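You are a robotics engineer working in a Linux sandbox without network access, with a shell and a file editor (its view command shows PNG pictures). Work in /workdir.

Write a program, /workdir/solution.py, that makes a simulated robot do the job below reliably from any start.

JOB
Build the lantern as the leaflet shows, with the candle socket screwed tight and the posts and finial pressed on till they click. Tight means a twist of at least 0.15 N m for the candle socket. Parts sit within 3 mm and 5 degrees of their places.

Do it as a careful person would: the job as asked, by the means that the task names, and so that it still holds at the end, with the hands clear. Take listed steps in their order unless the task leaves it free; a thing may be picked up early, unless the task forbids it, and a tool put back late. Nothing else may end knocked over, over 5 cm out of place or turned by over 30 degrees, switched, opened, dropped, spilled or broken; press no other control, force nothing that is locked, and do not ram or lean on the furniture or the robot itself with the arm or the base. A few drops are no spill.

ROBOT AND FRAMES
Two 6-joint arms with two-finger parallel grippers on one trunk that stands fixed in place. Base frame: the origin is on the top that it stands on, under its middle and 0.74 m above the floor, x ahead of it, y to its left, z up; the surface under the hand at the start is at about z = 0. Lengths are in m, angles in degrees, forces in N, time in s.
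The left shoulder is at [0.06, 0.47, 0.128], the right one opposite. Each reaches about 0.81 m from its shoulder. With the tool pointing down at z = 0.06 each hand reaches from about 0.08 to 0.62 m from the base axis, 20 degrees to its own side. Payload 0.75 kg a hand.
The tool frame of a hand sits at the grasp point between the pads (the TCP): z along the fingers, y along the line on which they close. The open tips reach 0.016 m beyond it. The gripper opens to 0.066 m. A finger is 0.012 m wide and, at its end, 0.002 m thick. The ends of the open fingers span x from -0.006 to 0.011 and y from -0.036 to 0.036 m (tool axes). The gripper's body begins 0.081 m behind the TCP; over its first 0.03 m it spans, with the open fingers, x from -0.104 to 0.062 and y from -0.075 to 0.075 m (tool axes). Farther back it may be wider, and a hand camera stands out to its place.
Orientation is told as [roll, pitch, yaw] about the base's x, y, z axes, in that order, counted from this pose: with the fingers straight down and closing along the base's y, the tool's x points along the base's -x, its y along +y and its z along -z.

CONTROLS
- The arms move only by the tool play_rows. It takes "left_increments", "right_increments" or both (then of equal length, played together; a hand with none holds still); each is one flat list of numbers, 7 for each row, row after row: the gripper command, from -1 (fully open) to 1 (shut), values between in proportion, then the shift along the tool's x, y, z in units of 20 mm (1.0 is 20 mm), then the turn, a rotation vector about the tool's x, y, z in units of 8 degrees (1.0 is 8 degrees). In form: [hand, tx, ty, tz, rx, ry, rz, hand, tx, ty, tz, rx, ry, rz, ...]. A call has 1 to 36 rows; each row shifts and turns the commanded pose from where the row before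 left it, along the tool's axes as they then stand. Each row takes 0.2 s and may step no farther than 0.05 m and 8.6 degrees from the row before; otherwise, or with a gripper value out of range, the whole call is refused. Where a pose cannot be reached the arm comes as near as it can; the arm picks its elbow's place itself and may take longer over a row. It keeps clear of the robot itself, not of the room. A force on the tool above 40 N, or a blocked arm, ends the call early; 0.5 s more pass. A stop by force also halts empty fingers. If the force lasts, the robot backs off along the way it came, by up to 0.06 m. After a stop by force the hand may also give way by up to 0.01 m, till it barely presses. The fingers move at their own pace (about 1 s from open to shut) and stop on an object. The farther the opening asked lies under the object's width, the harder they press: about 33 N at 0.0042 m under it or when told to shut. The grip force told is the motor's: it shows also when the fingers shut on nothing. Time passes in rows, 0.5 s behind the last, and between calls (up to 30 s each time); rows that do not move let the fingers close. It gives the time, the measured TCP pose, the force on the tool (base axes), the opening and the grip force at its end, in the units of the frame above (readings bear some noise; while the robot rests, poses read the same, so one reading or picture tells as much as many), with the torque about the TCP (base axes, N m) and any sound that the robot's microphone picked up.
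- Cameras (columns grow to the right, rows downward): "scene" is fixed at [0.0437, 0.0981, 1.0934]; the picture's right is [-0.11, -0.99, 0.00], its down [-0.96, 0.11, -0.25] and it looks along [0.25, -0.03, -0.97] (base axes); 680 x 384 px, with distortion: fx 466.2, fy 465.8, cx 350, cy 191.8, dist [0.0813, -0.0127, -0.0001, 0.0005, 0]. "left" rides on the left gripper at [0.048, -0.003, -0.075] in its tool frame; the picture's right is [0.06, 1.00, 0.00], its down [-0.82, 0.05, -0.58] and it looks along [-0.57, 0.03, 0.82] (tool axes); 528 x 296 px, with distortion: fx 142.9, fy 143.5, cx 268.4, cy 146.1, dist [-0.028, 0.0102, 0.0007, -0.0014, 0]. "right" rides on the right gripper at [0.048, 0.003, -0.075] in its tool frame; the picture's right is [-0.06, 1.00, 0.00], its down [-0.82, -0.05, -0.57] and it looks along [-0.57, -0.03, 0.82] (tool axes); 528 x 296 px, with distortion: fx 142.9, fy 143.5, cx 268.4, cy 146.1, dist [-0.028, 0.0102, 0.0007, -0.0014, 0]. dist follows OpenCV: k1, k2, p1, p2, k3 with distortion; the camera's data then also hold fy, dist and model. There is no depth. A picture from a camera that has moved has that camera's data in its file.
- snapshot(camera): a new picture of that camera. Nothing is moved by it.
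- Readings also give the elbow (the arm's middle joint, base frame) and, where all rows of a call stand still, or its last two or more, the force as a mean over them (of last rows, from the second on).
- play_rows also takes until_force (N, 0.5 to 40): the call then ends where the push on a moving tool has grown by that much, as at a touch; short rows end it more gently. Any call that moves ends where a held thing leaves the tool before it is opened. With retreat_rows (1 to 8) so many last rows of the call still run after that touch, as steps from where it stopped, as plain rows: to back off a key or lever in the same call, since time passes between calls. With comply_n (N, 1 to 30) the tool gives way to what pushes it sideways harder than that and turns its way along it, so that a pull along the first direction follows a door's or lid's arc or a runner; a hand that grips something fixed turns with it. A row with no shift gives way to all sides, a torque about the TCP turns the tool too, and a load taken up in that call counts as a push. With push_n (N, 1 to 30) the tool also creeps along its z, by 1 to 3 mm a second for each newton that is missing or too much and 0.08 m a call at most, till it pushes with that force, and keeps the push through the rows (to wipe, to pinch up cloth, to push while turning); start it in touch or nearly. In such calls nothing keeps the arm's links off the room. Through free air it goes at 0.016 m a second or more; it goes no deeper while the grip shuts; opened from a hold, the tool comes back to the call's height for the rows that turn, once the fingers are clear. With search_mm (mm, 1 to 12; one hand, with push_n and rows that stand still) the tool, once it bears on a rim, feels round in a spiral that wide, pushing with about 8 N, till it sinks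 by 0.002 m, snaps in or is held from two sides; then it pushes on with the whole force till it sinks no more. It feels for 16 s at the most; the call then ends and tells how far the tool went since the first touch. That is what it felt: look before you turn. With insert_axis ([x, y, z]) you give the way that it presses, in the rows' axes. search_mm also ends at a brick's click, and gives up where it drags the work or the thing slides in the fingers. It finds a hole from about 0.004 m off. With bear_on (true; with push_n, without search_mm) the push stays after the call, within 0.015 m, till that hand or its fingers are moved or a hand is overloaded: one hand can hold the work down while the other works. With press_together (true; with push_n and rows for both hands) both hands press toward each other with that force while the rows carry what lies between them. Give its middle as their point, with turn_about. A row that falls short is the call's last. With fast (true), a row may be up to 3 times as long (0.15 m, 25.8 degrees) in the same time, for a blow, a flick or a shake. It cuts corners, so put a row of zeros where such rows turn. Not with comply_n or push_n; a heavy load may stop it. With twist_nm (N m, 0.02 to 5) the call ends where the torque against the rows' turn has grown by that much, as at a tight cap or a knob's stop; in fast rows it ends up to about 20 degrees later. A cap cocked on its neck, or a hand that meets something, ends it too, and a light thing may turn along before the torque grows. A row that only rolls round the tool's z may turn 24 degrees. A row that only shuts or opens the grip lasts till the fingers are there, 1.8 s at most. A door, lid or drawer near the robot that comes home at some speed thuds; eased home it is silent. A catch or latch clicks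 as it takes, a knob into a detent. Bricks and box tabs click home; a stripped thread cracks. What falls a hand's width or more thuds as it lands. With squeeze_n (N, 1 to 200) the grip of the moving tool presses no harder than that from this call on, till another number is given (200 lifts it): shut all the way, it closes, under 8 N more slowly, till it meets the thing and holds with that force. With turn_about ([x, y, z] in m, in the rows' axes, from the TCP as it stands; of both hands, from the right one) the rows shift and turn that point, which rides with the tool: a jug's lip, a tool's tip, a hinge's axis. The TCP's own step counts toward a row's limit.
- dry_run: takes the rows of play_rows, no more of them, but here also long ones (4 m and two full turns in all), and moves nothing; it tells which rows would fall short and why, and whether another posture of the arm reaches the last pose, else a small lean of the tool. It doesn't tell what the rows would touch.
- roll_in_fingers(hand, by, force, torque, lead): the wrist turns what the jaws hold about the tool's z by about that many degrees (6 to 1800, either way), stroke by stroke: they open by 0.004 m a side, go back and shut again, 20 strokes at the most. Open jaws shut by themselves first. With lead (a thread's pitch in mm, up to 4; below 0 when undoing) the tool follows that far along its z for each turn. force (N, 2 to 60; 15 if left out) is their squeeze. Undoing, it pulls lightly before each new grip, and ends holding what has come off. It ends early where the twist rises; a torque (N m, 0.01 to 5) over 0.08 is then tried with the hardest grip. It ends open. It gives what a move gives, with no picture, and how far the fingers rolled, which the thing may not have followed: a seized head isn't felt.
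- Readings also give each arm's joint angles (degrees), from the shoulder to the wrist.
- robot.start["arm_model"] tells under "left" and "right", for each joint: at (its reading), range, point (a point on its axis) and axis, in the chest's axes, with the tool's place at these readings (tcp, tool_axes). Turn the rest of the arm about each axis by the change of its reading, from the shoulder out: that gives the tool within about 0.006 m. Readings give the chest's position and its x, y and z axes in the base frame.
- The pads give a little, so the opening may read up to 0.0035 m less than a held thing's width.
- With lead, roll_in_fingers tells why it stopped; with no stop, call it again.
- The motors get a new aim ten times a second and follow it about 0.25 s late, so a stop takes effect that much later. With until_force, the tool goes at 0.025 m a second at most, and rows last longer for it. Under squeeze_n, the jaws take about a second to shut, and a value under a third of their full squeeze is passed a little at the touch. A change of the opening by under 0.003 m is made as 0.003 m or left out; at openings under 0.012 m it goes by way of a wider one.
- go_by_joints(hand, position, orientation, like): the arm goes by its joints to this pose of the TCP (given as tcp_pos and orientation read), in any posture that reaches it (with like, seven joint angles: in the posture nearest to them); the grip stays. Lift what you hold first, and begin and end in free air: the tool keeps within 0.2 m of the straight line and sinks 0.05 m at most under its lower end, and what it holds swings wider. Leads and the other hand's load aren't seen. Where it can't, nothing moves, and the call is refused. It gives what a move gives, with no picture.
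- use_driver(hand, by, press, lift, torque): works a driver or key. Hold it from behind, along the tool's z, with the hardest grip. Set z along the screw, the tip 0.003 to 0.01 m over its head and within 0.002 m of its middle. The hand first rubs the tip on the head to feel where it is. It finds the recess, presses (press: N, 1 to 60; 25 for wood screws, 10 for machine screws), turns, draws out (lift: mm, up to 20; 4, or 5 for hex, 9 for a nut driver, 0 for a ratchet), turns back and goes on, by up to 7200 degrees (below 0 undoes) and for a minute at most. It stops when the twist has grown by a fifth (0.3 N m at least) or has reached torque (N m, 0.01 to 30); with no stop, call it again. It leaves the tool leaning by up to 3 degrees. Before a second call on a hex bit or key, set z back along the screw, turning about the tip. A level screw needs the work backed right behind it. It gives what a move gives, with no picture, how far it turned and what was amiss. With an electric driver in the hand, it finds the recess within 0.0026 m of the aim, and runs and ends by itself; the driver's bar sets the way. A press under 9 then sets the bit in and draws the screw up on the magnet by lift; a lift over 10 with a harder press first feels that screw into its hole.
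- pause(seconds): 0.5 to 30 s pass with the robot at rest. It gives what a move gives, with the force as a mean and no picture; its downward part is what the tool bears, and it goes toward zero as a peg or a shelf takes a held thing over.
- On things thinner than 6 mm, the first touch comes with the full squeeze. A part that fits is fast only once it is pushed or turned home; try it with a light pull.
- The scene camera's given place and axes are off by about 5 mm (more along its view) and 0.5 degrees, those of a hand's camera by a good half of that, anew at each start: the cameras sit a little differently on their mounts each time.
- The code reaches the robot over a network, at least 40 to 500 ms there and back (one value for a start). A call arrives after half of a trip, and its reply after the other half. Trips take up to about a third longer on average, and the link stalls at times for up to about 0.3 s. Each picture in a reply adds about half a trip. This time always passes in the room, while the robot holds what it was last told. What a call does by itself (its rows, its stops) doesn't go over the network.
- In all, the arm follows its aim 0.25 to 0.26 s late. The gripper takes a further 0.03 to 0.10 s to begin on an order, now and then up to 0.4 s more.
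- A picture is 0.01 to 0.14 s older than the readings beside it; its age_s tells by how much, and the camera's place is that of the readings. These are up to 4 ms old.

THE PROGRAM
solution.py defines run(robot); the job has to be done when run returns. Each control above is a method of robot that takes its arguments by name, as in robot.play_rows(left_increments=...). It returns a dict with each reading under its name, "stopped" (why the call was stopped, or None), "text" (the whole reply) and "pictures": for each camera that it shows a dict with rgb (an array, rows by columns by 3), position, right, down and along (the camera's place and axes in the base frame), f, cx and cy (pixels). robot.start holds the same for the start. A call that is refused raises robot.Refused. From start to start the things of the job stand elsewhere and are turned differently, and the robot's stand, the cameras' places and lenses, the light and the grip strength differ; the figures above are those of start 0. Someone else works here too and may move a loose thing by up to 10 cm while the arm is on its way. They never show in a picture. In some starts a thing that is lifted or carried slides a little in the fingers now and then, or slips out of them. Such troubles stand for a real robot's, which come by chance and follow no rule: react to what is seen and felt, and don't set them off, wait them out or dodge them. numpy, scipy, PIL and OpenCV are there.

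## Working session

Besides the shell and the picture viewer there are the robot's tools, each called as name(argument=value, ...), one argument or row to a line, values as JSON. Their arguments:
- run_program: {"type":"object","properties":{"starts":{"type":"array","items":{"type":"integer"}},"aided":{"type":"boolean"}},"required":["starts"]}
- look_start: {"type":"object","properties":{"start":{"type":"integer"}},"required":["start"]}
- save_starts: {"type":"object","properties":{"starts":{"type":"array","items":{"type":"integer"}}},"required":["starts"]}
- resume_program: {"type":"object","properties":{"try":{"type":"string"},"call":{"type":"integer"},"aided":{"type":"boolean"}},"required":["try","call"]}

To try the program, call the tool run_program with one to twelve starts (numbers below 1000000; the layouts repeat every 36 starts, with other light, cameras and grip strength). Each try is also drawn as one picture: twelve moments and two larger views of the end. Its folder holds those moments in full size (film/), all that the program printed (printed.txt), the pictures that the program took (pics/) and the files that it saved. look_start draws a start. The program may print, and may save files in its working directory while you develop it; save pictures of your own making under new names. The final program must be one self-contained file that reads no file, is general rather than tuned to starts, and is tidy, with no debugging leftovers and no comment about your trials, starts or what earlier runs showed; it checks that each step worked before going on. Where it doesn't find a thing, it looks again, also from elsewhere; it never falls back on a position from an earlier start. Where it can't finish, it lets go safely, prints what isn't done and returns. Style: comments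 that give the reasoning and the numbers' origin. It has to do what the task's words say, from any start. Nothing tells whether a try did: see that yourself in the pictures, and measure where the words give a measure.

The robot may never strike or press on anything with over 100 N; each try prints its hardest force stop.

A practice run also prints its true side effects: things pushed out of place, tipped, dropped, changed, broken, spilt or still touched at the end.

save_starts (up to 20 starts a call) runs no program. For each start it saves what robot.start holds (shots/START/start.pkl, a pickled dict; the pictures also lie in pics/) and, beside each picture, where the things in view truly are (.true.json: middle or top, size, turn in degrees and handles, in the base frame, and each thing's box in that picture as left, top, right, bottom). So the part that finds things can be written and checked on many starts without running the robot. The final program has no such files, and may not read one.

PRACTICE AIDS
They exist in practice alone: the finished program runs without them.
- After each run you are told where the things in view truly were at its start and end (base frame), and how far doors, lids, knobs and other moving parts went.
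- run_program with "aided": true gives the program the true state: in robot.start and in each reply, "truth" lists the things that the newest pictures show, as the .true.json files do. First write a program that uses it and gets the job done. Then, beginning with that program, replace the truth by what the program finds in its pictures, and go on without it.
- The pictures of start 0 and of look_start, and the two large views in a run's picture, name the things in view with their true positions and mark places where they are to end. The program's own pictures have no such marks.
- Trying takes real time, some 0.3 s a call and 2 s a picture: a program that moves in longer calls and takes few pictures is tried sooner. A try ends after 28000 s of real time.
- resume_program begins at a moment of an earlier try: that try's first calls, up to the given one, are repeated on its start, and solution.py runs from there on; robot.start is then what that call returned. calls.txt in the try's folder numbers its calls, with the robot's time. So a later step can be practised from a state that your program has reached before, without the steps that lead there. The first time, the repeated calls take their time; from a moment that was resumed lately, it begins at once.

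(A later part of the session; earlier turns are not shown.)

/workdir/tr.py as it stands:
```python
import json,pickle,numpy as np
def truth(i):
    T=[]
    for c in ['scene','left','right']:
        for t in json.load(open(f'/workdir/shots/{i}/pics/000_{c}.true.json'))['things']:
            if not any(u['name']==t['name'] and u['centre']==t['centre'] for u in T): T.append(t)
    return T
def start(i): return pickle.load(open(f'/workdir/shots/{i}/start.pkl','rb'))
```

```bash
cd /workdir; cat > lib0.py <<'E'
import numpy as np, pickle, time, os
from scipy.spatial.transform import Rotation as Rot
R0=np.diag([-1.,1,-1])
def rpy2R(o): return Rot.from_euler('xyz',o,degrees=True).as_matrix()@R0
def R2rpy(R): return Rot.from_matrix(R@R0).as_euler('xyz',degrees=True)
def rows_between(p0,Ra,p1,Rb,g,step=0.03,turn=8.0,nmin=1):
    rv=Rot.from_matrix(Ra.T@Rb).as_rotvec()
    n=max(nmin,int(np.ceil(np.linalg.norm(p1-p0)/step)),int(np.ceil(np.degrees(np.linalg.norm(rv))/turn)))
    out=[];R=Ra.copy();dR=Rot.from_rotvec(rv/n).as_matrix()
    for i in range(n):
        out.append([g,*(R.T@(p1-p0)/n/0.02),*(np.degrees(rv/n)/8)]);R=R@dR
    return out
E
cat lib0.py > solution.py; cat >> solution.py <<'E'
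def run(robot):
    print(os.getcwd(),os.cpu_count(),[m for m in dir(robot) if not m.startswith('_')])
    s=robot.start; LOG=[]
    print(s.get('truth'))
    def show(r,h):
        print(r['time'],r['stopped'],r[h+'_tcp_pos'],r[h+'_orientation'],r[h+'_contact_force'],r[h+'_joint angles'],list(r.get('pictures',{}).keys()))
    t=time.time()
    r=robot.play_rows(left_increments=[-1,0,0,0,0,0,0]*2); print(time.time()-t); print(r['text']); print(r.keys()); show(r,'left')
    for k in range(3):
        r=robot.play_rows(left_increments=[-1,0,0,0,0,0,0]*2); show(r,'left')
    for k in range(8):
        r=robot.play_rows(left_increments=[-1,0.05,0,0,0,0,0]); show(r,'left')
    for k in range(8):
        r=robot.play_rows(left_increments=[-1,0,0.05,0,0,0,0]); show(r,'left')
    for k in range(8):
        r=robot.play_rows(left_increments=[-1,0,0,-0.05,0,0,0]); show(r,'left')
    t=time.time(); r=robot.snapshot(camera='left'); print(time.time()-t,r['text'],r.keys())
    t=time.time(); r=robot.pause(seconds=0.5); print(time.time()-t,r['text'],r.keys())
    r=robot.dry_run(left_increments=[-1,-20,0,0,0,0,0]); print(r)
    r=robot.go_by_joints(hand='left',position=[0.3,0.35,0.3],orientation=[0,0,0]); print(r['text'])
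    r=robot.go_by_joints(hand='right',position=[0.3,-0.35,0.3],orientation=[0,0,0]); print(r['text'])
    r=robot.snapshot(camera='scene')
E
```

```text
(no output)
```

run_program(
  starts=[0],
  aided=true,
)

```text
start 0: the program ran to its end; ended at 27 s after 34 calls; force stops 0; side effects: none; picture: runs/003_start0/film.png
truly, at the start (base frame, m): lantern base middle [0.365, 0.074, 0.026], turned 174.0 degrees; drip dish middle [0.166, 0.12, 0.006], turned -153.0 degrees; lantern candle middle [0.475, 0.241, 0.031], turned 107.0 degrees; blue pane middle [0.268, -0.143, 0.072], turned -72.0 degrees; yellow pane middle [0.354, -0.115, 0.072], turned -72.0 degrees; red pane middle [0.311, -0.129, 0.072], turned -72.0 degrees; green pane middle [0.222, -0.157, 0.072], turned -72.0 degrees; top frame middle [0.434, -0.31, 0.007], turned 18.0 degrees; tin roof middle [0.238, -0.328, 0.04], turned -23.0 degrees; candle socket middle [0.505, 0.381, 0.015], turned 117.0 degrees; grooved post middle [0.292, 0.38, 0.088], turned -75.0 degrees; grooved post middle [0.306, 0.325, 0.088], turned -75.0 degrees; grooved post middle [0.32, 0.271, 0.088], turned -75.0 degrees; grooved post middle [0.334, 0.217, 0.088], turned -75.0 degrees; roof finial middle [0.285, 0.454, 0.013], turned -59.0 degrees; post holder middle [0.313, 0.298, 0.012], turned -75.0 degrees
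truly, at the end (base frame, m): lantern base middle [0.365, 0.074, 0.026], turned 174.0 degrees; drip dish middle [0.166, 0.12, 0.006], turned -153.0 degrees; lantern candle middle [0.475, 0.241, 0.031], turned 107.0 degrees; blue pane middle [0.268, -0.143, 0.072], turned -72.0 degrees; yellow pane middle [0.354, -0.115, 0.072], turned -72.0 degrees; red pane middle [0.311, -0.129, 0.072], turned -72.0 degrees; green pane middle [0.222, -0.157, 0.072], turned -72.0 degrees; top frame middle [0.434, -0.31, 0.007], turned 18.0 degrees; tin roof middle [0.238, -0.328, 0.04], turned -23.0 degrees; candle socket middle [0.505, 0.381, 0.015], turned 117.0 degrees; grooved post middle [0.292, 0.38, 0.088], turned -75.0 degrees; grooved post middle [0.306, 0.325, 0.088], turned -75.0 degrees; grooved post middle [0.32, 0.271, 0.088], turned -75.0 degrees; grooved post middle [0.334, 0.217, 0.088], turned -75.0 degrees; roof finial middle [0.285, 0.454, 0.013], turned -59.0 degrees; post holder middle [0.313, 0.298, 0.012], turned -75.0 degrees
 'size': [0.132, 0.132, 0.079], 'yaw': -23.0, 'tilt': 0, 'foot_top_z': [0.0, 0.079]}, {'name': 'candle socket', 'centre': [0.505, 0.381, 0.015], 'size': [0.029, 0.029, 0.039], 'yaw': 117.0, 'tilt': 90, 'foot_top_z': [0.0, 0.029]}, {'name': 'grooved post', 'centre': [0.292, 0.38, 0.088], 'size': [0.023, 0.023, 0.155], 'yaw': -75.0, 'tilt': 0, 'foot_top_z': [0.01, 0.165]}, {'name': 'grooved post', 'centre': [0.306, 0.325, 0.088], 'size': [0.023, 0.023, 0.155], 'yaw': -75.0, 'tilt': 0, 'foot_top_z': [0.01, 0.165]}, {'name': 'grooved post', 'centre': [0.32, 0.271, 0.088], 'size': [0.023, 0.023, 0.155], 'yaw': -75.0, 'tilt': 0, 'foot_top_z': [0.01, 0.165]}, {'name': 'grooved post', 'centre': [0.334, 0.217, 0.088], 'size': [0.023, 0.023, 0.155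], 'yaw': -75.0, 'tilt': 0, 'foot_top_z': [0.01, 0.165]}, {'name': 'roof finial', 'centre': [0.285, 0.454, 0.013], 'size': [0.028, 0.028, 0.034], 'yaw': -59.0, 'tilt': 82, 'foot_top_z': [-0.003, 0.029]}, {'name': 'post holder', 'centre': [0.313, 0.298, 0.012], 'size': [0.216, 0.06, 0.024], 'yaw': -75.0, 'tilt': 0, 'foot_top_z': [0.0, 0.024]}], 'pictures': {}}
time: 25.2
left_tcp_pos: [0.3021, 0.3469, 0.2959]
left_orientation: [0.3, 0.8, -0.2]
left_contact_force: [4.6, -3.7, 3.8]
left_ft_torque: [-0.06, -0.11, 0.15]
left_width: 0.066
left_grasp_force: 0.1
left_joint angles: [26.9, -14.8, 0.0, 92.8, 0.1, 102.9, 26.7]
left_elbow: [0.0432, 0.479, 0.4331]
right_tcp_pos: [0.282, -0.0565, 0.2672]
right_orientation: [-1.0, 0.6, 0.5]
right_contact_force: [0.6, 1.2, 0.9]
right_ft_torque: [-0.04, 0.02, 0.01]
right_width: 0.066
right_grasp_force: 0.1
right_joint angles: [61.8, 27.2, 0.0, 43.4, 0.1, 110.5, 61.2]
right_elbow: [0.1501, -0.3021, 0.367]
chest position: [-0.0001, -0.0001, 0.1279]
chest axes: [[1.0, 0.0, 0.0], [0.0, 1.0, 0.0], [0.0, 0.0, 1.0]]
time: 27.0
left_tcp_pos: [0.3014, 0.3471, 0.2951]
left_orientation: [0.4, 0.9, -0.2]
left_contact_force: [4.5, -4.6, 3.9]
left_ft_torque: [-0.07, -0.07, 0.1]
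left_width: 0.066
left_grasp_force: 0.1
left_joint angles: [26.9, -14.8, 0.0, 93.0, 0.1, 102.9, 26.6]
left_elbow: [0.0432, 0.479, 0.4331]
right_tcp_pos: [0.3017, -0.3478, 0.2958]
right_orientation: [-0.4, 0.8, 0.0]
right_contact_force: [4.7, 4.4, 5.3]
right_ft_torque: [0.01, 0.1, -0.11]
right_width: 0.066
right_grasp_force: 0.1
right_joint angles: [26.8, -14.8, 0.0, 92.9, 0.0, 103.0, 26.8]
right_elbow: [0.043, -0.479, 0.4329]
chest position: [-0.0001, -0.0001, 0.1279]
chest axes: [[1.0, 0.0, 0.0], [0.0, 1.0, 0.0], [0.0, 0.0, 1.0]]
```

```bash
cd /workdir; ls -R runs/003_start0 | head -60; cut -c1-260 runs/003_start0/printed.txt | grep -v -E '^(right_|chest|left_)' | head -70; head -5 runs/003_start0/calls.txt | cut -c1-300
```

```text
runs/003_start0:
calls.txt
film
film.png
pics
printed.txt
solution.py

runs/003_start0/film:
00_0s.png
01_6s.png
02_6s.png
03_11s.png
04_11s.png
05_17s.png
06_17s.png
07_22s.png
08_22s.png
09_27s.png
10_27s.png
11_27s.png

runs/003_start0/pics:
000_left.json
000_left.png
000_right.json
000_right.png
000_scene.json
000_scene.png
033_left.json
033_left.png
038_scene.json
038_scene.png
/workdir/runs/003_start0 2 ['Refused', 'start']
[{'name': 'lantern base', 'centre': [0.365, 0.074, 0.026], 'size': [0.168, 0.168, 0.052], 'yaw': 174.0, 'tilt': 0, 'foot_top_z': [0.0, 0.052]}, {'name': 'drip dish', 'centre': [0.166, 0.12, 0.006], 'size': [0.056, 0.056, 0.012], 'yaw': -153.0, 'tilt': 0, 'foot
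0.9863874912261963
time: 1.0
left joints allow a turn about the tool's z of: [200.0, -140.0]
dict_keys(['stopped', 'text', 'time', 'left_tcp_pos', 'left_orientation', 'left_contact_force', 'left_mean force', 'left_ft_torque', 'left_width', 'left_grasp_force', 'left_joint angles', 'left_elbow', 'right_tcp_pos', 'right_orientation', 'right_contact_force
1.0 None [0.3627, 0.2703, 0.2613] [0.5, 1.0, -0.2] [-0.9, 0.7, -1.0] [33.4, 1.8, 0.0, 81.5, 0.1, 97.9, 33.1] []
1.9 None [0.3627, 0.2703, 0.2613] [0.5, 1.0, -0.2] [0.7, 0.2, -0.8] [33.4, 1.8, 0.0, 81.5, 0.1, 97.9, 33.1] []
3.0 None [0.3627, 0.2703, 0.2613] [0.5, 1.0, -0.2] [-0.5, 0.4, -1.4] [33.4, 1.8, 0.0, 81.5, 0.1, 97.9, 33.1] []
4.0 None [0.3627, 0.2703, 0.2613] [0.5, 1.0, -0.2] [-1.2, 0.5, -1.5] [33.4, 1.8, 0.0, 81.5, 0.1, 97.9, 33.1] []
4.8 None [0.3627, 0.2703, 0.2613] [0.5, 1.0, -0.2] [-0.7, 0.3, 0.1] [33.4, 1.8, 0.0, 81.5, 0.1, 97.9, 33.1] []
5.6 None [0.3628, 0.2702, 0.2612] [0.5, 1.0, -0.2] [4.8, -1.4, 4.3] [33.4, 1.8, 0.0, 81.5, 0.1, 97.8, 33.1] []
6.4 None [0.3626, 0.2705, 0.2601] [0.6, 1.1, -0.2] [5.8, -3.2, 4.0] [33.4, 1.8, 0.0, 81.7, 0.1, 97.8, 33.1] []
7.1 None [0.3621, 0.2706, 0.2598] [0.7, 1.2, -0.2] [8.4, -3.4, 3.2] [33.4, 1.7, 0.0, 81.9, 0.1, 97.8, 33.1] []
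7.9 None [0.3608, 0.2706, 0.2585] [0.8, 1.4, -0.2] [9.7, -4.2, 4.8] [33.5, 1.7, 0.0, 82.2, 0.1, 97.8, 33.2] []
8.7 None [0.3603, 0.2705, 0.2596] [0.7, 1.3, -0.2] [8.6, -4.5, 4.7] [33.5, 1.5, 0.0, 82.3, 0.1, 97.8, 33.3] []
9.5 None [0.3602, 0.2705, 0.2596] [0.7, 1.3, -0.2] [7.7, -4.1, 3.8] [33.6, 1.4, 0.0, 82.3, 0.1, 97.8, 33.3] []
10.3 None [0.3589, 0.2706, 0.2594] [0.8, 1.3, -0.2] [8.9, -3.9, 4.4] [33.7, 1.3, 0.0, 82.5, 0.1, 97.8, 33.4] []
11.1 None [0.3588, 0.2706, 0.2594] [0.8, 1.3, -0.2] [9.2, -4.6, 3.8] [33.7, 1.3, 0.0, 82.5, 0.1, 97.8, 33.4] []
11.9 None [0.3576, 0.2713, 0.2587] [0.8, 1.3, -0.3] [8.6, -5.8, 4.6] [33.7, 1.0, 0.0, 83.0, 0.1, 97.6, 33.4] []
12.7 None [0.3572, 0.2715, 0.2589] [0.8, 1.3, -0.3] [7.8, -6.4, 4.2] [33.7, 1.0, 0.0, 83.0, 0.1, 97.6, 33.4] []
13.4 None [0.3566, 0.2721, 0.259] [0.7, 1.3, -0.3] [7.7, -5.4, 4.2] [33.7, 0.8, 0.0, 83.2, 0.1, 97.6, 33.4] []
14.2 None [0.356, 0.2727, 0.2594] [0.7, 1.3, -0.2] [6.8, -6.2, 4.3] [33.7, 0.6, 0.0, 83.3, 0.1, 97.6, 33.4] []
15.0 None [0.3558, 0.273, 0.2588] [0.8, 1.3, -0.2] [6.6, -6.5, 4.4] [33.6, 0.5, 0.0, 83.5, 0.1, 97.5, 33.4] []
15.8 None [0.3562, 0.2744, 0.2596] [0.7, 1.2, -0.2] [7.1, -7.0, 3.2] [33.4, 0.4, 0.0, 83.6, 0.1, 97.5, 33.2] []
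16.6 None [0.3562, 0.2745, 0.2596] [0.7, 1.2, -0.2] [6.8, -5.6, 3.5] [33.4, 0.3, 0.0, 83.6, 0.1, 97.5, 33.2] []
17.4 None [0.3563, 0.2747, 0.2596] [0.7, 1.2, -0.2] [6.4, -5.5, 2.8] [33.4, 0.3, 0.0, 83.6, 0.1, 97.5, 33.1] []
18.2 None [0.3557, 0.2753, 0.2594] [0.8, 1.4, -0.2] [4.4, -3.9, 0.7] [33.3, 0.3, 0.0, 83.6, 0.1, 97.7, 33.1] []
18.9 None [0.355, 0.276, 0.2602] [0.9, 1.5, -0.2] [2.2, -3.5, -1.8] [33.3, 0.3, 0.0, 83.6, 0.1, 97.9, 33.0] []
19.7 None [0.3549, 0.2762, 0.2603] [0.9, 1.5, -0.2] [1.6, -2.1, -2.4] [33.3, 0.2, 0.0, 83.6, 0.1, 98.0, 33.0] []
20.5 None [0.3542, 0.2768, 0.2604] [1.0, 1.7, -0.2] [-0.1, -2.0, -4.1] [33.2, 0.2, 0.0, 83.6, 0.1, 98.2, 33.0] []
21.3 None [0.3544, 0.2765, 0.2621] [1.0, 1.6, -0.2] [-1.3, 0.4, -5.4] [33.2, 0.2, 0.0, 83.3, 0.1, 98.4, 33.0] []
22.1 None [0.3544, 0.2769, 0.2631] [0.9, 1.6, -0.2] [-2.7, 0.1, -4.1] [33.2, 0.2, 0.0, 83.1, 0.1, 98.6, 33.0] []
22.9 None [0.3544, 0.2768, 0.2639] [0.9, 1.6, -0.2] [-2.6, -0.2, -4.9] [33.2, 0.2, 0.0, 83.0, 0.1, 98.7, 33.0] []
0.7868196964263916 taken dict_keys(['stopped', 'text', 'taken', 'truth', 'pictures'])
0.9343266487121582 time: 24.1
{'stopped': None, 'text': 'left hand would fall short: row 1 (row 1: joint 5 at its end (1 is at the shoulder); short by 0.237 m and 0.0 degrees; no clear posture reaches the last pose from here)', 'left hand would fall short': 'row 1 (row 1: joint 5 at its en
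time: 25.2
time: 27.0
1 1.0 s play_rows
2 1.9 s play_rows
3 3.0 s play_rows
4 4.0 s play_rows
5 4.8 s play_rows
```

View /workdir/runs/003_start0/film.png

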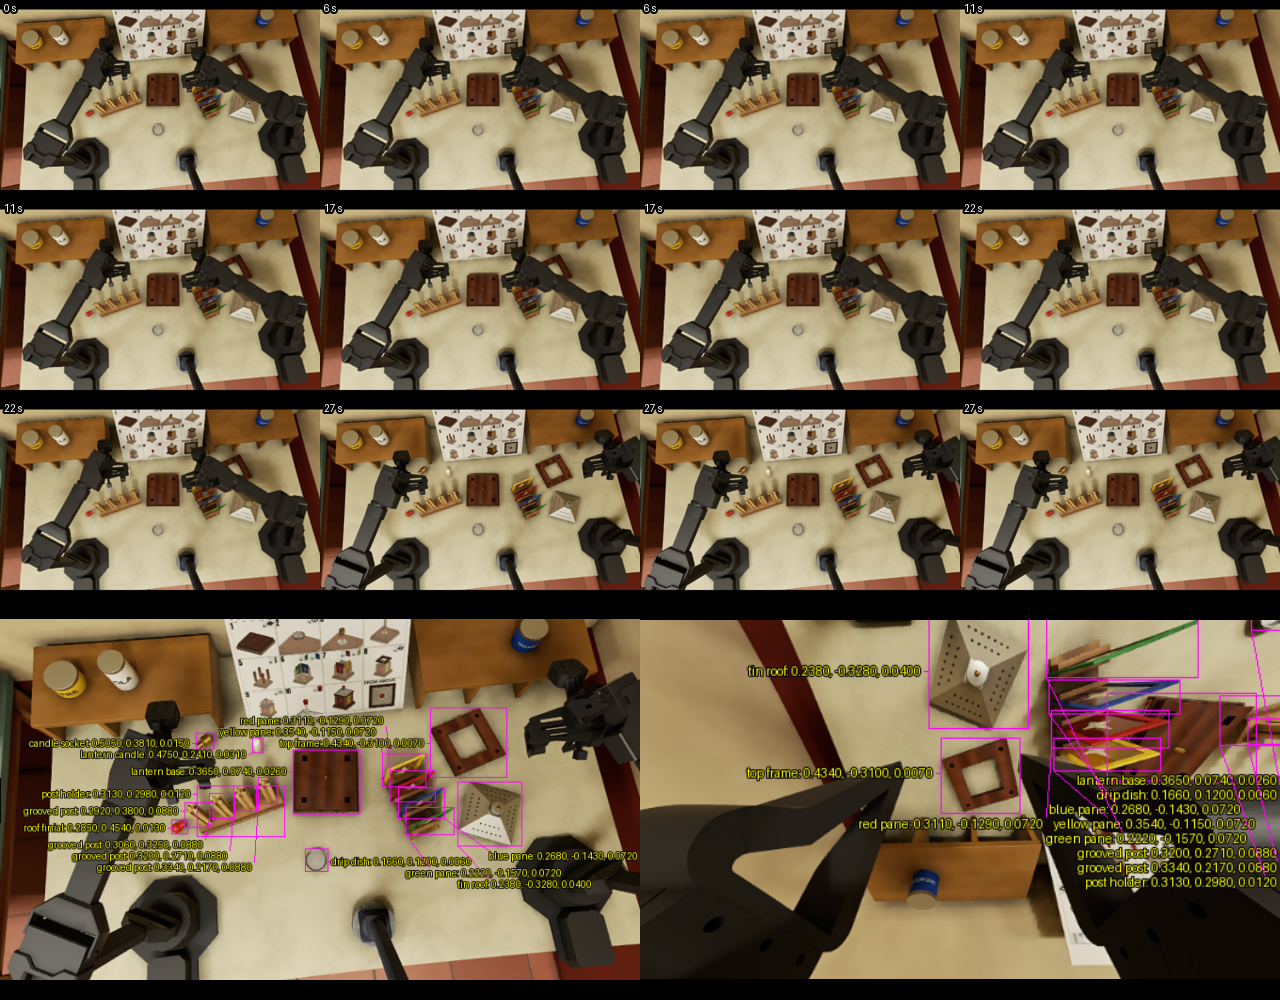

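```bash
cd /workdir; cat >> lib0.py <<'E'
SIDE={'left':1.0,'right':-1.0}
UP_R,UP_Z,FORE,HAND=0.0596,0.300,0.300,0.1997
UP=np.hypot(UP_R,UP_Z); UP_A=np.arctan2(UP_R,UP_Z)
QLO=np.radians([-175,-104,2,-175,-105,-175.]);QHI=np.radians([175,70,178,175,126,175.])
def rz(a): c,s=np.cos(a),np.sin(a); return np.array([[c,-s,0],[s,c,0],[0,0,1.]])
def ry(a): c,s=np.cos(a),np.sin(a); return np.array([[c,0,s],[0,1.,0],[-s,0,c]])
def rx(a): c,s=np.cos(a),np.sin(a); return np.array([[1.,0,0],[0,c,-s],[0,s,c]])
def shoulder(h): return np.array([0.06,0.47*SIDE[h],0.128])
def fk(h,q):
    s=-SIDE[h]
    A=rz(s*q[0])@ry(q[1]); e=shoulder(h)+A@[UP_R,0,UP_Z]
    B=A@ry(q[2]); w=e+FORE*B[:,2]
    R=B@rz(s*q[3])@ry(q[4])@rz(s*q[5])
    return w+HAND*R[:,2],R,e,w
def ik(h,p,R,flip=False):
    s=-SIDE[h]; w=p-HAND*R[:,2]-shoulder(h)
    az=np.arctan2(w[1],w[0]); r=np.hypot(w[0],w[1]); d=np.hypot(r,w[2])
    c=(d*d-UP*UP-FORE*FORE)/(2*UP*FORE)
    if abs(c)>1: return None
    b=np.arccos(c); a=np.arctan2(r,w[2])-np.arctan2(FORE*np.sin(b),UP+FORE*c)
    q2=a-UP_A; q3=b+UP_A
    M=(rz(az)@ry(q2+q3)).T@R
    q5=np.arccos(np.clip(M[2,2],-1,1)); q4=np.arctan2(M[1,2],M[0,2]); q6=np.arctan2(M[2,1],-M[2,0])
    if flip: q5=-q5;q4-=np.pi*np.sign(q4);q6-=np.pi*np.sign(q6)
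    q=np.array([s*az,q2,q3,s*q4,q5,s*q6])
    return q if (q>=QLO).all() and (q<=QHI).all() else None
def q6of(r,h): return np.radians(np.array(r[h+'_joint angles'])[[0,1,3,4,5,6]])
def toolR(yaw,tilt,side=0):
    # yaw: heading of tool -x; tilt: fingers lean towards the heading
    return rz(np.radians(yaw))@ry(-np.radians(tilt))@rx(np.radians(side))@R0
E
python3 - <<'E'
from lib0 import *
from tr import *
for i in [0,3,6,14,26]:
    s=start(i)
    for h in SIDE:
        q=np.radians(np.array(s['arm_model'][h]['at'])[[0,1,3,4,5,6]]); p,R,e,w=fk(h,q)
        print(h,np.round((p-s[h+'_tcp_pos'])*1e3,1),np.round(R2rpy(R)-s[h+'_orientation'],2),np.round(np.degrees(ik(h,p,R)-q),3))
        c=s['pictures'][h]; Rm=rpy2R(s[h+'_orientation'])
        print('  cam',np.round(Rm.T@(c['position']-s[h+'_tcp_pos']),4),np.round(Rm.T@c['right'],3),np.round(Rm.T@c['along'],3),c['cx'],c['dist'])
for i in range(36):
    for t in truth(i):
        if t['name'] in('pane holder','tack tin'): print(i,t)
E
cat lib0.py > solution.py; cat >> solution.py <<'E'
def run(robot):
    s=robot.start; LOG=[]
    T={t['name']:t for t in s['truth']}
    cmd={h:(np.array(s[h+'_tcp_pos']),rpy2R(s[h+'_orientation'])) for h in SIDE}
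    def go(h,p,R,g=-1):
        p=np.array(p,float)
        if ik(h,p,R) is None: print('no ik',p); return None
        rows=rows_between(*cmd[h],p,R,g)+[[g,0,0,0,0,0,0]]*2
        for i in range(0,len(rows),36):
            r=robot.play_rows(**{h+'_increments':[float(x) for row in rows[i:i+36] for x in row]})
            if r['stopped']: print('STOP',r['stopped'])
        cmd[h]=(p,R); return r
    def look(h,name,tgt,dist,yaw,tilt,g=-1):
        R=toolR(yaw,tilt); p=np.array(tgt)-R[:,2]*dist-R[:,0]*0.012
        r=go(h,p,R,g)
        if r is None: return
        c=robot.snapshot(camera=h)['pictures'][h]
        LOG.append((name,h,{k:v for k,v in r.items() if k not in('text','truth')},c,cmd[h])); print(len(LOG)-1,name,r[h+'_joint angles'])
    def lift(h,z=0.26):
        p,R=cmd[h]; go(h,[p[0],p[1],max(z,p[2])],R)
    go('right',[0.3,-0.35,0.27],toolR(20,0))
    for y in (0.19,0.10,0.0):
        look('left','leaflet',[0.66,y,0.24],0.08,-20,75)
    look('left','leaflet',[0.62,0.0,0.10],0.08,-20,55)
    look('left','leaflet',[0.62,0.10,0.10],0.08,-20,55)
    lift('left')
    b=np.array(T['lantern base']['centre'])
    look('left','base',b,0.16,-50,0)
    look('left','base',b,0.10,-50,0)
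    look('left','base',b+[0,0,0.02],0.03,-50,0)
    look('left','base',b+[0,0,0.02],0.03,-10,40)
    look('left','base',b+[-0.056,-0.05,0.005],0.03,-10,0)
    lift('left')
    d=np.array(T['drip dish']['centre'])
    look('left','dish',d,0.2,-70,0)
    look('left','dish',d,0.03,-70,0)
    look('left','dish',d,0.045,-70,40)
    lift('left')
    p=np.array([0.306,0.325,0.165])
    look('left','post',p,0.08,-75,0)
    look('left','post',p,0.025,-75,0)
    look('left','post',p,0.025,15,0)
    look('left','post',p,0.025,15,30)
    look('left','post',p-[0,0,0.04],0.07,15,50)
    lift('left')
    f=np.array(T['roof finial']['centre'])
    look('left','finial',f,0.24,0,0)
    look('left','finial',f,0.035,0,0)
    look('left','finial',f,0.035,30,0)
    lift('left')
    f=np.array(T['candle socket']['centre'])
    look('left','socket',f,0.24,0,10)
    look('left','socket',f,0.035,0,10)
    look('left','socket',f,0.035,-60,10)
    look('left','socket',f,0.035,60,10)
    lift('left')
    f=np.array(T['lantern candle']['centre'])
    look('left','candle',f,0.22,-70,10)
    look('left','candle',f,0.05,-70,10)
    lift('left')
    go('left',[0.3,0.4,0.27],toolR(-20,0))
    f=np.array(T['top frame']['centre'])
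    look('right','frame',f,0.2,20,0)
    look('right','frame',f,0.08,20,0)
    look('right','frame',f+[-0.035,-0.07,0],0.035,0,0)
    lift('right')
    f=np.array(T['tin roof']['centre'])
    look('right','roof',f,0.15,20,0)
    look('right','roof',f+[0,0,0.035],0.025,20,0)
    look('right','roof',f+[0,0,0.035],0.03,60,35)
    lift('right')
    f=np.array(T['blue pane']['centre'])
    look('right','pane',f,0.15,108,0)
    look('right','pane',f,0.09,108,20)
    look('right','pane',f,0.15,18,20)
    look('right','pane',f,0.12,108,45)
    lift('right')
    pickle.dump(LOG,open('log.pkl','wb'))
E
```

```text
left [0.1 0.  0.2] [ 0.03  0.01 -0.09] [ 0. -0.  0.  0.  0. -0.]
  cam [ 0.0475 -0.0031 -0.0765] [0.059 0.998 0.   ] [-0.574  0.034  0.818] 268.4 [-0.028   0.0102  0.0007 -0.0014  0.    ]
right [-0.2  0.3 -0.1] [-0.01  0.08  0.07] [ 0.  0. -0. -0.  0.  0.]
  cam [ 0.0468  0.0029 -0.0745] [-0.06   0.998  0.001] [-0.573 -0.035  0.819] 268.4 [-0.028   0.0102  0.0007 -0.0014  0.    ]
left [-0.2  0.1  0. ] [-0.05  0.03 -0.07] [ 0.  0.  0. -0. -0.  0.]
  cam [ 0.0478 -0.0025 -0.0761] [0.059 0.998 0.001] [-0.573  0.033  0.819] 268.4 [-0.028   0.0102  0.0007 -0.0014  0.    ]
right [ 0.  -0.1  0.1] [-0.01  0.06  0.05] [ 0.  0. -0.  0.  0.  0.]
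  cam [ 0.0479  0.0024 -0.0749] [-0.06   0.998  0.   ] [-0.573 -0.034  0.819] 268.4 [-0.028   0.0102  0.0007 -0.0014  0.    ]
left [-0.1 -0.2 -0.1] [-0.05 -0.01 -0.02] [ 0. -0.  0.  0.  0.  0.]
  cam [ 0.0478 -0.0032 -0.076 ] [0.058 0.998 0.002] [-0.575  0.032  0.818] 268.4 [-0.028   0.0102  0.0007 -0.0014  0.    ]
right [0.2 0.  0.1] [-0.02  0.02  0.09] [ 0.  0. -0.  0.  0.  0.]
  cam [ 0.0469  0.0023 -0.0748] [-0.061  0.998  0.001] [-0.574 -0.036  0.818] 268.4 [-0.028   0.0102  0.0007 -0.0014  0.    ]
left [-0.2  0.2  0. ] [-0.01  0.03 -0.06] [-0.  0. -0.  0.  0. -0.]
  cam [ 0.0478 -0.0027 -0.076 ] [0.059 0.998 0.001] [-0.574  0.033  0.818] 268.4 [-0.028   0.0102  0.0007 -0.0014  0.    ]
right [-0.   0.2  0.3] [0.05 0.03 0.1 ] [ 0.  0. -0.  0.  0.  0.]
  cam [ 0.0485  0.0028 -0.0749] [-0.059  0.998  0.   ] [-0.574 -0.035  0.818] 268.4 [-0.028   0.0102  0.0007 -0.0014  0.    ]
left [-0.2  0.   0.1] [ 0.04  0.01 -0.05] [ 0. -0.  0.  0.  0. -0.]
  cam [ 0.0473 -0.0031 -0.0764] [0.059 0.998 0.001] [-0.576  0.033  0.817] 268.4 [-0.028   0.0102  0.0007 -0.0014  0.    ]
right [-0.  0.  0.] [0.04 0.02 0.05] [ 0. -0.  0.  0. -0.  0.]
  cam [ 0.0474  0.0033 -0.0744] [-0.06   0.998  0.001] [-0.576 -0.035  0.817] 268.4 [-0.028   0.0102  0.0007 -0.0014  0.    ]
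3 {'name': 'tack tin', 'centre': [0.64, -0.35, 0.146], 'size': [0.064, 0.064, 0.06], 'yaw': -90.0, 'tilt': 0, 'foot_top_z': [0.116, 0.176], 'box': [527, 38, 566, 78]}
4 {'name': 'pane holder', 'centre': [0.307, -0.175, 0.017], 'size': [0.08, 0.18, 0.034], 'yaw': -123.0, 'tilt': 0, 'foot_top_z': [0.0, 0.034], 'box': [386, 178, 448, 216]}
5 {'name': 'pane holder', 'centre': [0.309, -0.113, 0.017], 'size': [0.08, 0.18, 0.034], 'yaw': -92.0, 'tilt': 0, 'foot_top_z': [0.0, 0.034], 'box': [328, 160, 381, 190]}
6 {'name': 'tack tin', 'centre': [0.64, -0.35, 0.146], 'size': [0.064, 0.064, 0.06], 'yaw': -90.0, 'tilt': 0, 'foot_top_z': [0.116, 0.176], 'box': [463, 74, 490, 102]}
7 {'name': 'tack tin', 'centre': [0.59, -0.4, 0.146], 'size': [0.064, 0.064, 0.06], 'yaw': -90.0, 'tilt': 0, 'foot_top_z': [0.116, 0.176], 'box': [515, 98, 549, 131]}
8 {'name': 'pane holder', 'centre': [0.34, -0.136, 0.017], 'size': [0.08, 0.18, 0.034], 'yaw': -105.0, 'tilt': 0, 'foot_top_z': [0.0, 0.034], 'box': [365, 192, 410, 235]}
9 {'name': 'pane holder', 'centre': [0.28, -0.105, 0.017], 'size': [0.08, 0.18, 0.034], 'yaw': -90.0, 'tilt': 0, 'foot_top_z': [0.0, 0.034], 'box': [378, 211, 415, 248]}
10 {'name': 'tack tin', 'centre': [0.64, -0.35, 0.146], 'size': [0.064, 0.064, 0.06], 'yaw': -90.0, 'tilt': 0, 'foot_top_z': [0.116, 0.176], 'box': [571, 263, 613, 293]}
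11 {'name': 'pane holder', 'centre': [0.163, -0.099, 0.017], 'size': [0.08, 0.18, 0.034], 'yaw': -89.0, 'tilt': 0, 'foot_top_z': [0.0, 0.034], 'box': [397, 199, 442, 270]}
12 {'name': 'pane holder', 'centre': [0.275, -0.134, 0.017], 'size': [0.08, 0.18, 0.034], 'yaw': -90.0, 'tilt': 0, 'foot_top_z': [0.0, 0.034], 'box': [372, 197, 431, 262]}
14 {'name': 'pane holder', 'centre': [0.332, -0.117, 0.017], 'size': [0.08, 0.18, 0.034], 'yaw': -100.0, 'tilt': 0, 'foot_top_z': [0.0, 0.034], 'box': [362, 223, 429, 258]}
16 {'name': 'tack tin', 'centre': [0.64, -0.45, 0.146], 'size': [0.064, 0.064, 0.06], 'yaw': -90.0, 'tilt': 0, 'foot_top_z': [0.116, 0.176], 'box': [518, 57, 551, 87]}
17 {'name': 'pane holder', 'centre': [0.278, -0.124, 0.017], 'size': [0.08, 0.18, 0.034], 'yaw': -100.0, 'tilt': 0, 'foot_top_z': [0.0, 0.034], 'box': [377, 180, 406, 205]}
18 {'name': 'pane holder', 'centre': [0.359, -0.088, 0.017], 'size': [0.08, 0.18, 0.034], 'yaw': -102.0, 'tilt': 0, 'foot_top_z': [0.0, 0.034], 'box': [352, 165, 410, 216]}
19 {'name': 'pane holder', 'centre': [0.28, -0.103, 0.017], 'size': [0.08, 0.18, 0.034], 'yaw': -104.0, 'tilt': 0, 'foot_top_z': [0.0, 0.034], 'box': [371, 176, 421, 230]}
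20 {'name': 'tack tin', 'centre': [0.64, -0.35, 0.146], 'size': [0.064, 0.064, 0.06], 'yaw': -90.0, 'tilt': 0, 'foot_top_z': [0.116, 0.176], 'box': [420, -3, 447, 21]}
21 {'name': 'pane holder', 'centre': [0.248, -0.13, 0.017], 'size': [0.08, 0.18, 0.034], 'yaw': -68.0, 'tilt': 0, 'foot_top_z': [0.0, 0.034], 'box': [398, 165, 442, 230]}
22 {'name': 'pane holder', 'centre': [0.327, -0.066, 0.017], 'size': [0.08, 0.18, 0.034], 'yaw': -97.0, 'tilt': 0, 'foot_top_z': [0.0, 0.034], 'box': [355, 184, 393, 220]}
23 {'name': 'pane holder', 'centre': [0.371, -0.114, 0.017], 'size': [0.08, 0.18, 0.034], 'yaw': -86.0, 'tilt': 0, 'foot_top_z': [0.0, 0.034], 'box': [397, 208, 449, 242]}
24 {'name': 'tack tin', 'centre': [0.64, -0.35, 0.146], 'size': [0.064, 0.064, 0.06], 'yaw': -90.0, 'tilt': 0, 'foot_top_z': [0.116, 0.176], 'box': [455, 11, 483, 43]}
25 {'name': 'tack tin', 'centre': [0.64, -0.35, 0.146], 'size': [0.064, 0.064, 0.06], 'yaw': -90.0, 'tilt': 0, 'foot_top_z': [0.116, 0.176], 'box': [503, 104, 539, 140]}
26 {'name': 'pane holder', 'centre': [0.313, -0.141, 0.017], 'size': [0.08, 0.18, 0.034], 'yaw': -92.0, 'tilt': 0, 'foot_top_z': [0.0, 0.034], 'box': [372, 142, 420, 189]}
27 {'name': 'pane holder', 'centre': [0.304, -0.114, 0.017], 'size': [0.08, 0.18, 0.034], 'yaw': -94.0, 'tilt': 0, 'foot_top_z': [0.0, 0.034], 'box': [384, 162, 429, 229]}
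28 {'name': 'pane holder', 'centre': [0.341, -0.183, 0.017], 'size': [0.08, 0.18, 0.034], 'yaw': -108.0, 'tilt': 0, 'foot_top_z': [0.0, 0.034], 'box': [389, 201, 426, 228]}
29 {'name': 'pane holder', 'centre': [0.196, -0.119, 0.017], 'size': [0.08, 0.18, 0.034], 'yaw': -98.0, 'tilt': 0, 'foot_top_z': [0.0, 0.034], 'box': [352, 213, 416, 264]}
30 {'name': 'pane holder', 'centre': [0.257, -0.092, 0.017], 'size': [0.08, 0.18, 0.034], 'yaw': -95.0, 'tilt': 0, 'foot_top_z': [0.0, 0.034], 'box': [368, 114, 413, 177]}
32 {'name': 'pane holder', 'centre': [0.353, -0.115, 0.017], 'size': [0.08, 0.18, 0.034], 'yaw': -78.0, 'tilt': 0, 'foot_top_z': [0.0, 0.034], 'box': [312, 99, 385, 150]}
33 {'name': 'pane holder', 'centre': [0.208, -0.116, 0.017], 'size': [0.08, 0.18, 0.034], 'yaw': -102.0, 'tilt': 0, 'foot_top_z': [0.0, 0.034], 'box': [326, 130, 410, 194]}
34 {'name': 'tack tin', 'centre': [0.64, -0.35, 0.146], 'size': [0.064, 0.064, 0.06], 'yaw': -90.0, 'tilt': 0, 'foot_top_z': [0.116, 0.176], 'box': [579, 178, 622, 216]}
```

run_program(
  starts=[0],
  aided=true,
)

```text
start 0: the program ran to its end; ended at 115 s after 85 calls; force stops 2, the hardest at 42 N; side effects: none; picture: runs/004_start0/film.png
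truly, at the start (base frame, m): lantern base middle [0.365, 0.074, 0.026], turned 174.0 degrees; drip dish middle [0.166, 0.12, 0.006], turned -153.0 degrees; lantern candle middle [0.475, 0.241, 0.031], turned 107.0 degrees; blue pane middle [0.268, -0.143, 0.072], turned -72.0 degrees; yellow pane middle [0.354, -0.115, 0.072], turned -72.0 degrees; red pane middle [0.311, -0.129, 0.072], turned -72.0 degrees; green pane middle [0.222, -0.157, 0.072], turned -72.0 degrees; top frame middle [0.434, -0.31, 0.007], turned 18.0 degrees; tin roof middle [0.238, -0.328, 0.04], turned -23.0 degrees; candle socket middle [0.505, 0.381, 0.015], turned 117.0 degrees; grooved post middle [0.292, 0.38, 0.088], turned -75.0 degrees; grooved post middle [0.306, 0.325, 0.088], turned -75.0 degrees; grooved post middle [0.32, 0.271, 0.088], turned -75.0 degrees; grooved post middle [0.334, 0.217, 0.088], turned -75.0 degrees; roof finial middle [0.285, 0.454, 0.013], turned -59.0 degrees; post holder middle [0.313, 0.298, 0.012], turned -75.0 degrees
truly, at the end (base frame, m): lantern base middle [0.365, 0.074, 0.026], turned 174.0 degrees; drip dish middle [0.166, 0.12, 0.006], turned -153.0 degrees; lantern candle middle [0.475, 0.241, 0.031], turned 107.0 degrees; blue pane middle [0.268, -0.143, 0.072], turned -72.0 degrees; yellow pane middle [0.354, -0.115, 0.072], turned -72.0 degrees; red pane middle [0.311, -0.129, 0.072], turned -72.0 degrees; green pane middle [0.222, -0.157, 0.072], turned -72.0 degrees; top frame middle [0.434, -0.31, 0.007], turned 18.0 degrees; tin roof middle [0.238, -0.328, 0.04], turned -23.0 degrees; candle socket middle [0.505, 0.381, 0.015], turned 117.0 degrees; grooved post middle [0.292, 0.379, 0.088], turned -74.0 degrees; grooved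 post middle [0.306, 0.325, 0.088], turned -75.0 degrees; grooved post middle [0.32, 0.271, 0.088], turned -75.0 degrees; grooved post middle [0.334, 0.217, 0.088], turned -75.0 degrees; roof finial middle [0.285, 0.454, 0.013], turned -59.0 degrees; pane holder middle [0.288, -0.136, 0.017], turned -72.0 degrees
0 leaflet [28.7, 8.7, 0.0, 97.4, -84.0, 8.5, 87.4]
1 leaflet [38.9, 18.2, 0.0, 84.7, -74.6, 19.1, 80.0]
2 leaflet [47.6, 33.4, 0.0, 60.1, -61.7, 30.8, 66.9]
3 leaflet [48.1, 37.2, 0.0, 63.2, -39.7, 36.8, 52.0]
4 leaflet [40.4, 24.3, 0.0, 87.0, -42.3, 24.5, 52.9]
5 base [52.5, 33.8, 0.0, 47.2, 0.6, 100.7, 3.5]
6 base [52.7, 34.0, 0.0, 60.0, 0.6, 88.5, 3.5]
7 base [52.7, 34.1, 0.0, 67.5, 0.8, 79.9, 3.4]
8 base [66.2, 19.0, 0.0, 102.5, -45.9, 46.5, 85.5]
9 base [60.6, 35.7, 0.0, 67.5, 0.9, 78.1, 50.6]
no ik [0.32081769 0.02191622 0.26      ]
10 dish [73.5, 5.1, 0.0, 86.4, 0.9, 90.0, 4.4]
11 dish [73.6, 12.7, 0.0, 108.5, 1.0, 59.5, 3.9]
12 dish [77.3, -8.6, 0.0, 145.3, -46.5, 6.7, 52.7]
13 post [32.4, -12.6, 0.0, 98.8, 0.8, 95.4, -42.1]
14 post [32.4, -12.6, 0.0, 108.8, 0.7, 84.9, -42.1]
15 post [29.8, -12.6, 0.0, 108.8, 0.7, 85.1, 44.2]
16 post [49.9, -24.5, 0.0, 123.3, -27.3, 71.5, 71.6]
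17 post [76.5, -26.2, 0.0, 135.4, -49.8, 79.0, 105.7]
18 finial [4.1, -23.4, 0.0, 106.9, 0.4, 98.5, 4.7]
STOP stopped in row 9 (left hand): the force on the tool passed its limit at 40 N (the readings are from after the stop); the commanded pose is now the measured one
19 finial [4.1, -16.7, 0.0, 136.9, 2.4, 56.7, 4.3]
20 finial [2.7, -16.8, 0.0, 137.0, 2.4, 56.8, 32.5]
21 socket [11.6, 4.2, 0.0, 72.8, -0.9, 90.7, 13.5]
22 socket [11.7, 15.8, 0.0, 94.8, -1.0, 56.5, 13.7]
STOP stopped in row 9 (left hand): the force on the tool passed its limit at 42 N (the readings are from after the stop); the commanded pose is now the measured one
23 socket [6.9, 15.4, 0.0, 95.2, 8.4, 62.2, -42.9]
24 socket [14.2, 18.4, 0.0, 90.3, -9.0, 70.9, 89.5]
25 candle [21.3, 18.2, 0.0, 52.0, 6.2, 101.0, -32.7]
26 candle [23.6, 21.4, 0.0, 78.9, 6.2, 70.5, -33.6]
27 frame [23.2, 11.1, 0.0, 80.0, 0.9, 89.4, 3.1]
28 frame [23.1, 15.7, 0.0, 95.7, 0.9, 68.0, 2.8]
29 frame [14.6, 11.8, 0.0, 113.4, 1.4, 55.4, 13.2]
30 roof [37.6, -22.3, 0.0, 119.8, 0.6, 82.4, 17.8]
31 roof [37.6, -17.4, 0.0, 133.0, 0.5, 63.6, 17.6]
32 roof [17.7, -40.7, 0.0, 155.4, 35.6, 43.3, -63.7]
33 pane [58.8, 6.7, 0.0, 82.7, 0.3, 90.6, -48.6]
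34 pane [46.2, -1.4, 0.0, 107.3, 19.4, 65.7, -68.6]
35 pane [70.2, -9.2, 0.0, 104.8, -16.5, 72.7, 55.6]
36 pane [23.7, -6.5, 0.0, 121.7, 49.5, 68.7, -104.9]
```

```bash
cd /workdir; cat > mont.py <<'E'
import sys,cv2,pickle,numpy as np
def mont(ims,out,cols=2,s=1.9,labels=None,gamma=1.0):
    L=[]
    for i,im in enumerate(ims):
        if gamma!=1: im=(255*(im/255.)**gamma).astype(np.uint8)
        im=cv2.resize(np.ascontiguousarray(im[...,::-1]),None,fx=s,fy=s,interpolation=cv2.INTER_CUBIC)
        if labels is not None: cv2.putText(im,str(labels[i]),(5,18),0,0.6,(255,0,255),2)
        L.append(im)
    H=max(a.shape[0] for a in L);W=max(a.shape[1] for a in L)
    L=[cv2.copyMakeBorder(a,0,H-a.shape[0],0,W-a.shape[1],0) for a in L]
    while len(L)%cols: L.append(np.zeros_like(L[0]))
    cv2.imwrite(out,np.vstack([np.hstack(L[r:r+cols]) for r in range(0,len(L),cols)]))
E
python3 - <<'E'
from mont import *
L=pickle.load(open('runs/004_start0/log.pkl','rb'))
mont([L[i][3]['rgb'][::-1,::-1] for i in range(0,6)],'v/a.png',labels=range(0,6))
mont([L[i][3]['rgb'][::-1,::-1] for i in [6,7,8,9,11,12]],'v/b.png',labels=[6,7,8,9,11,12],gamma=0.8)
E
```

```text
(no output)
```

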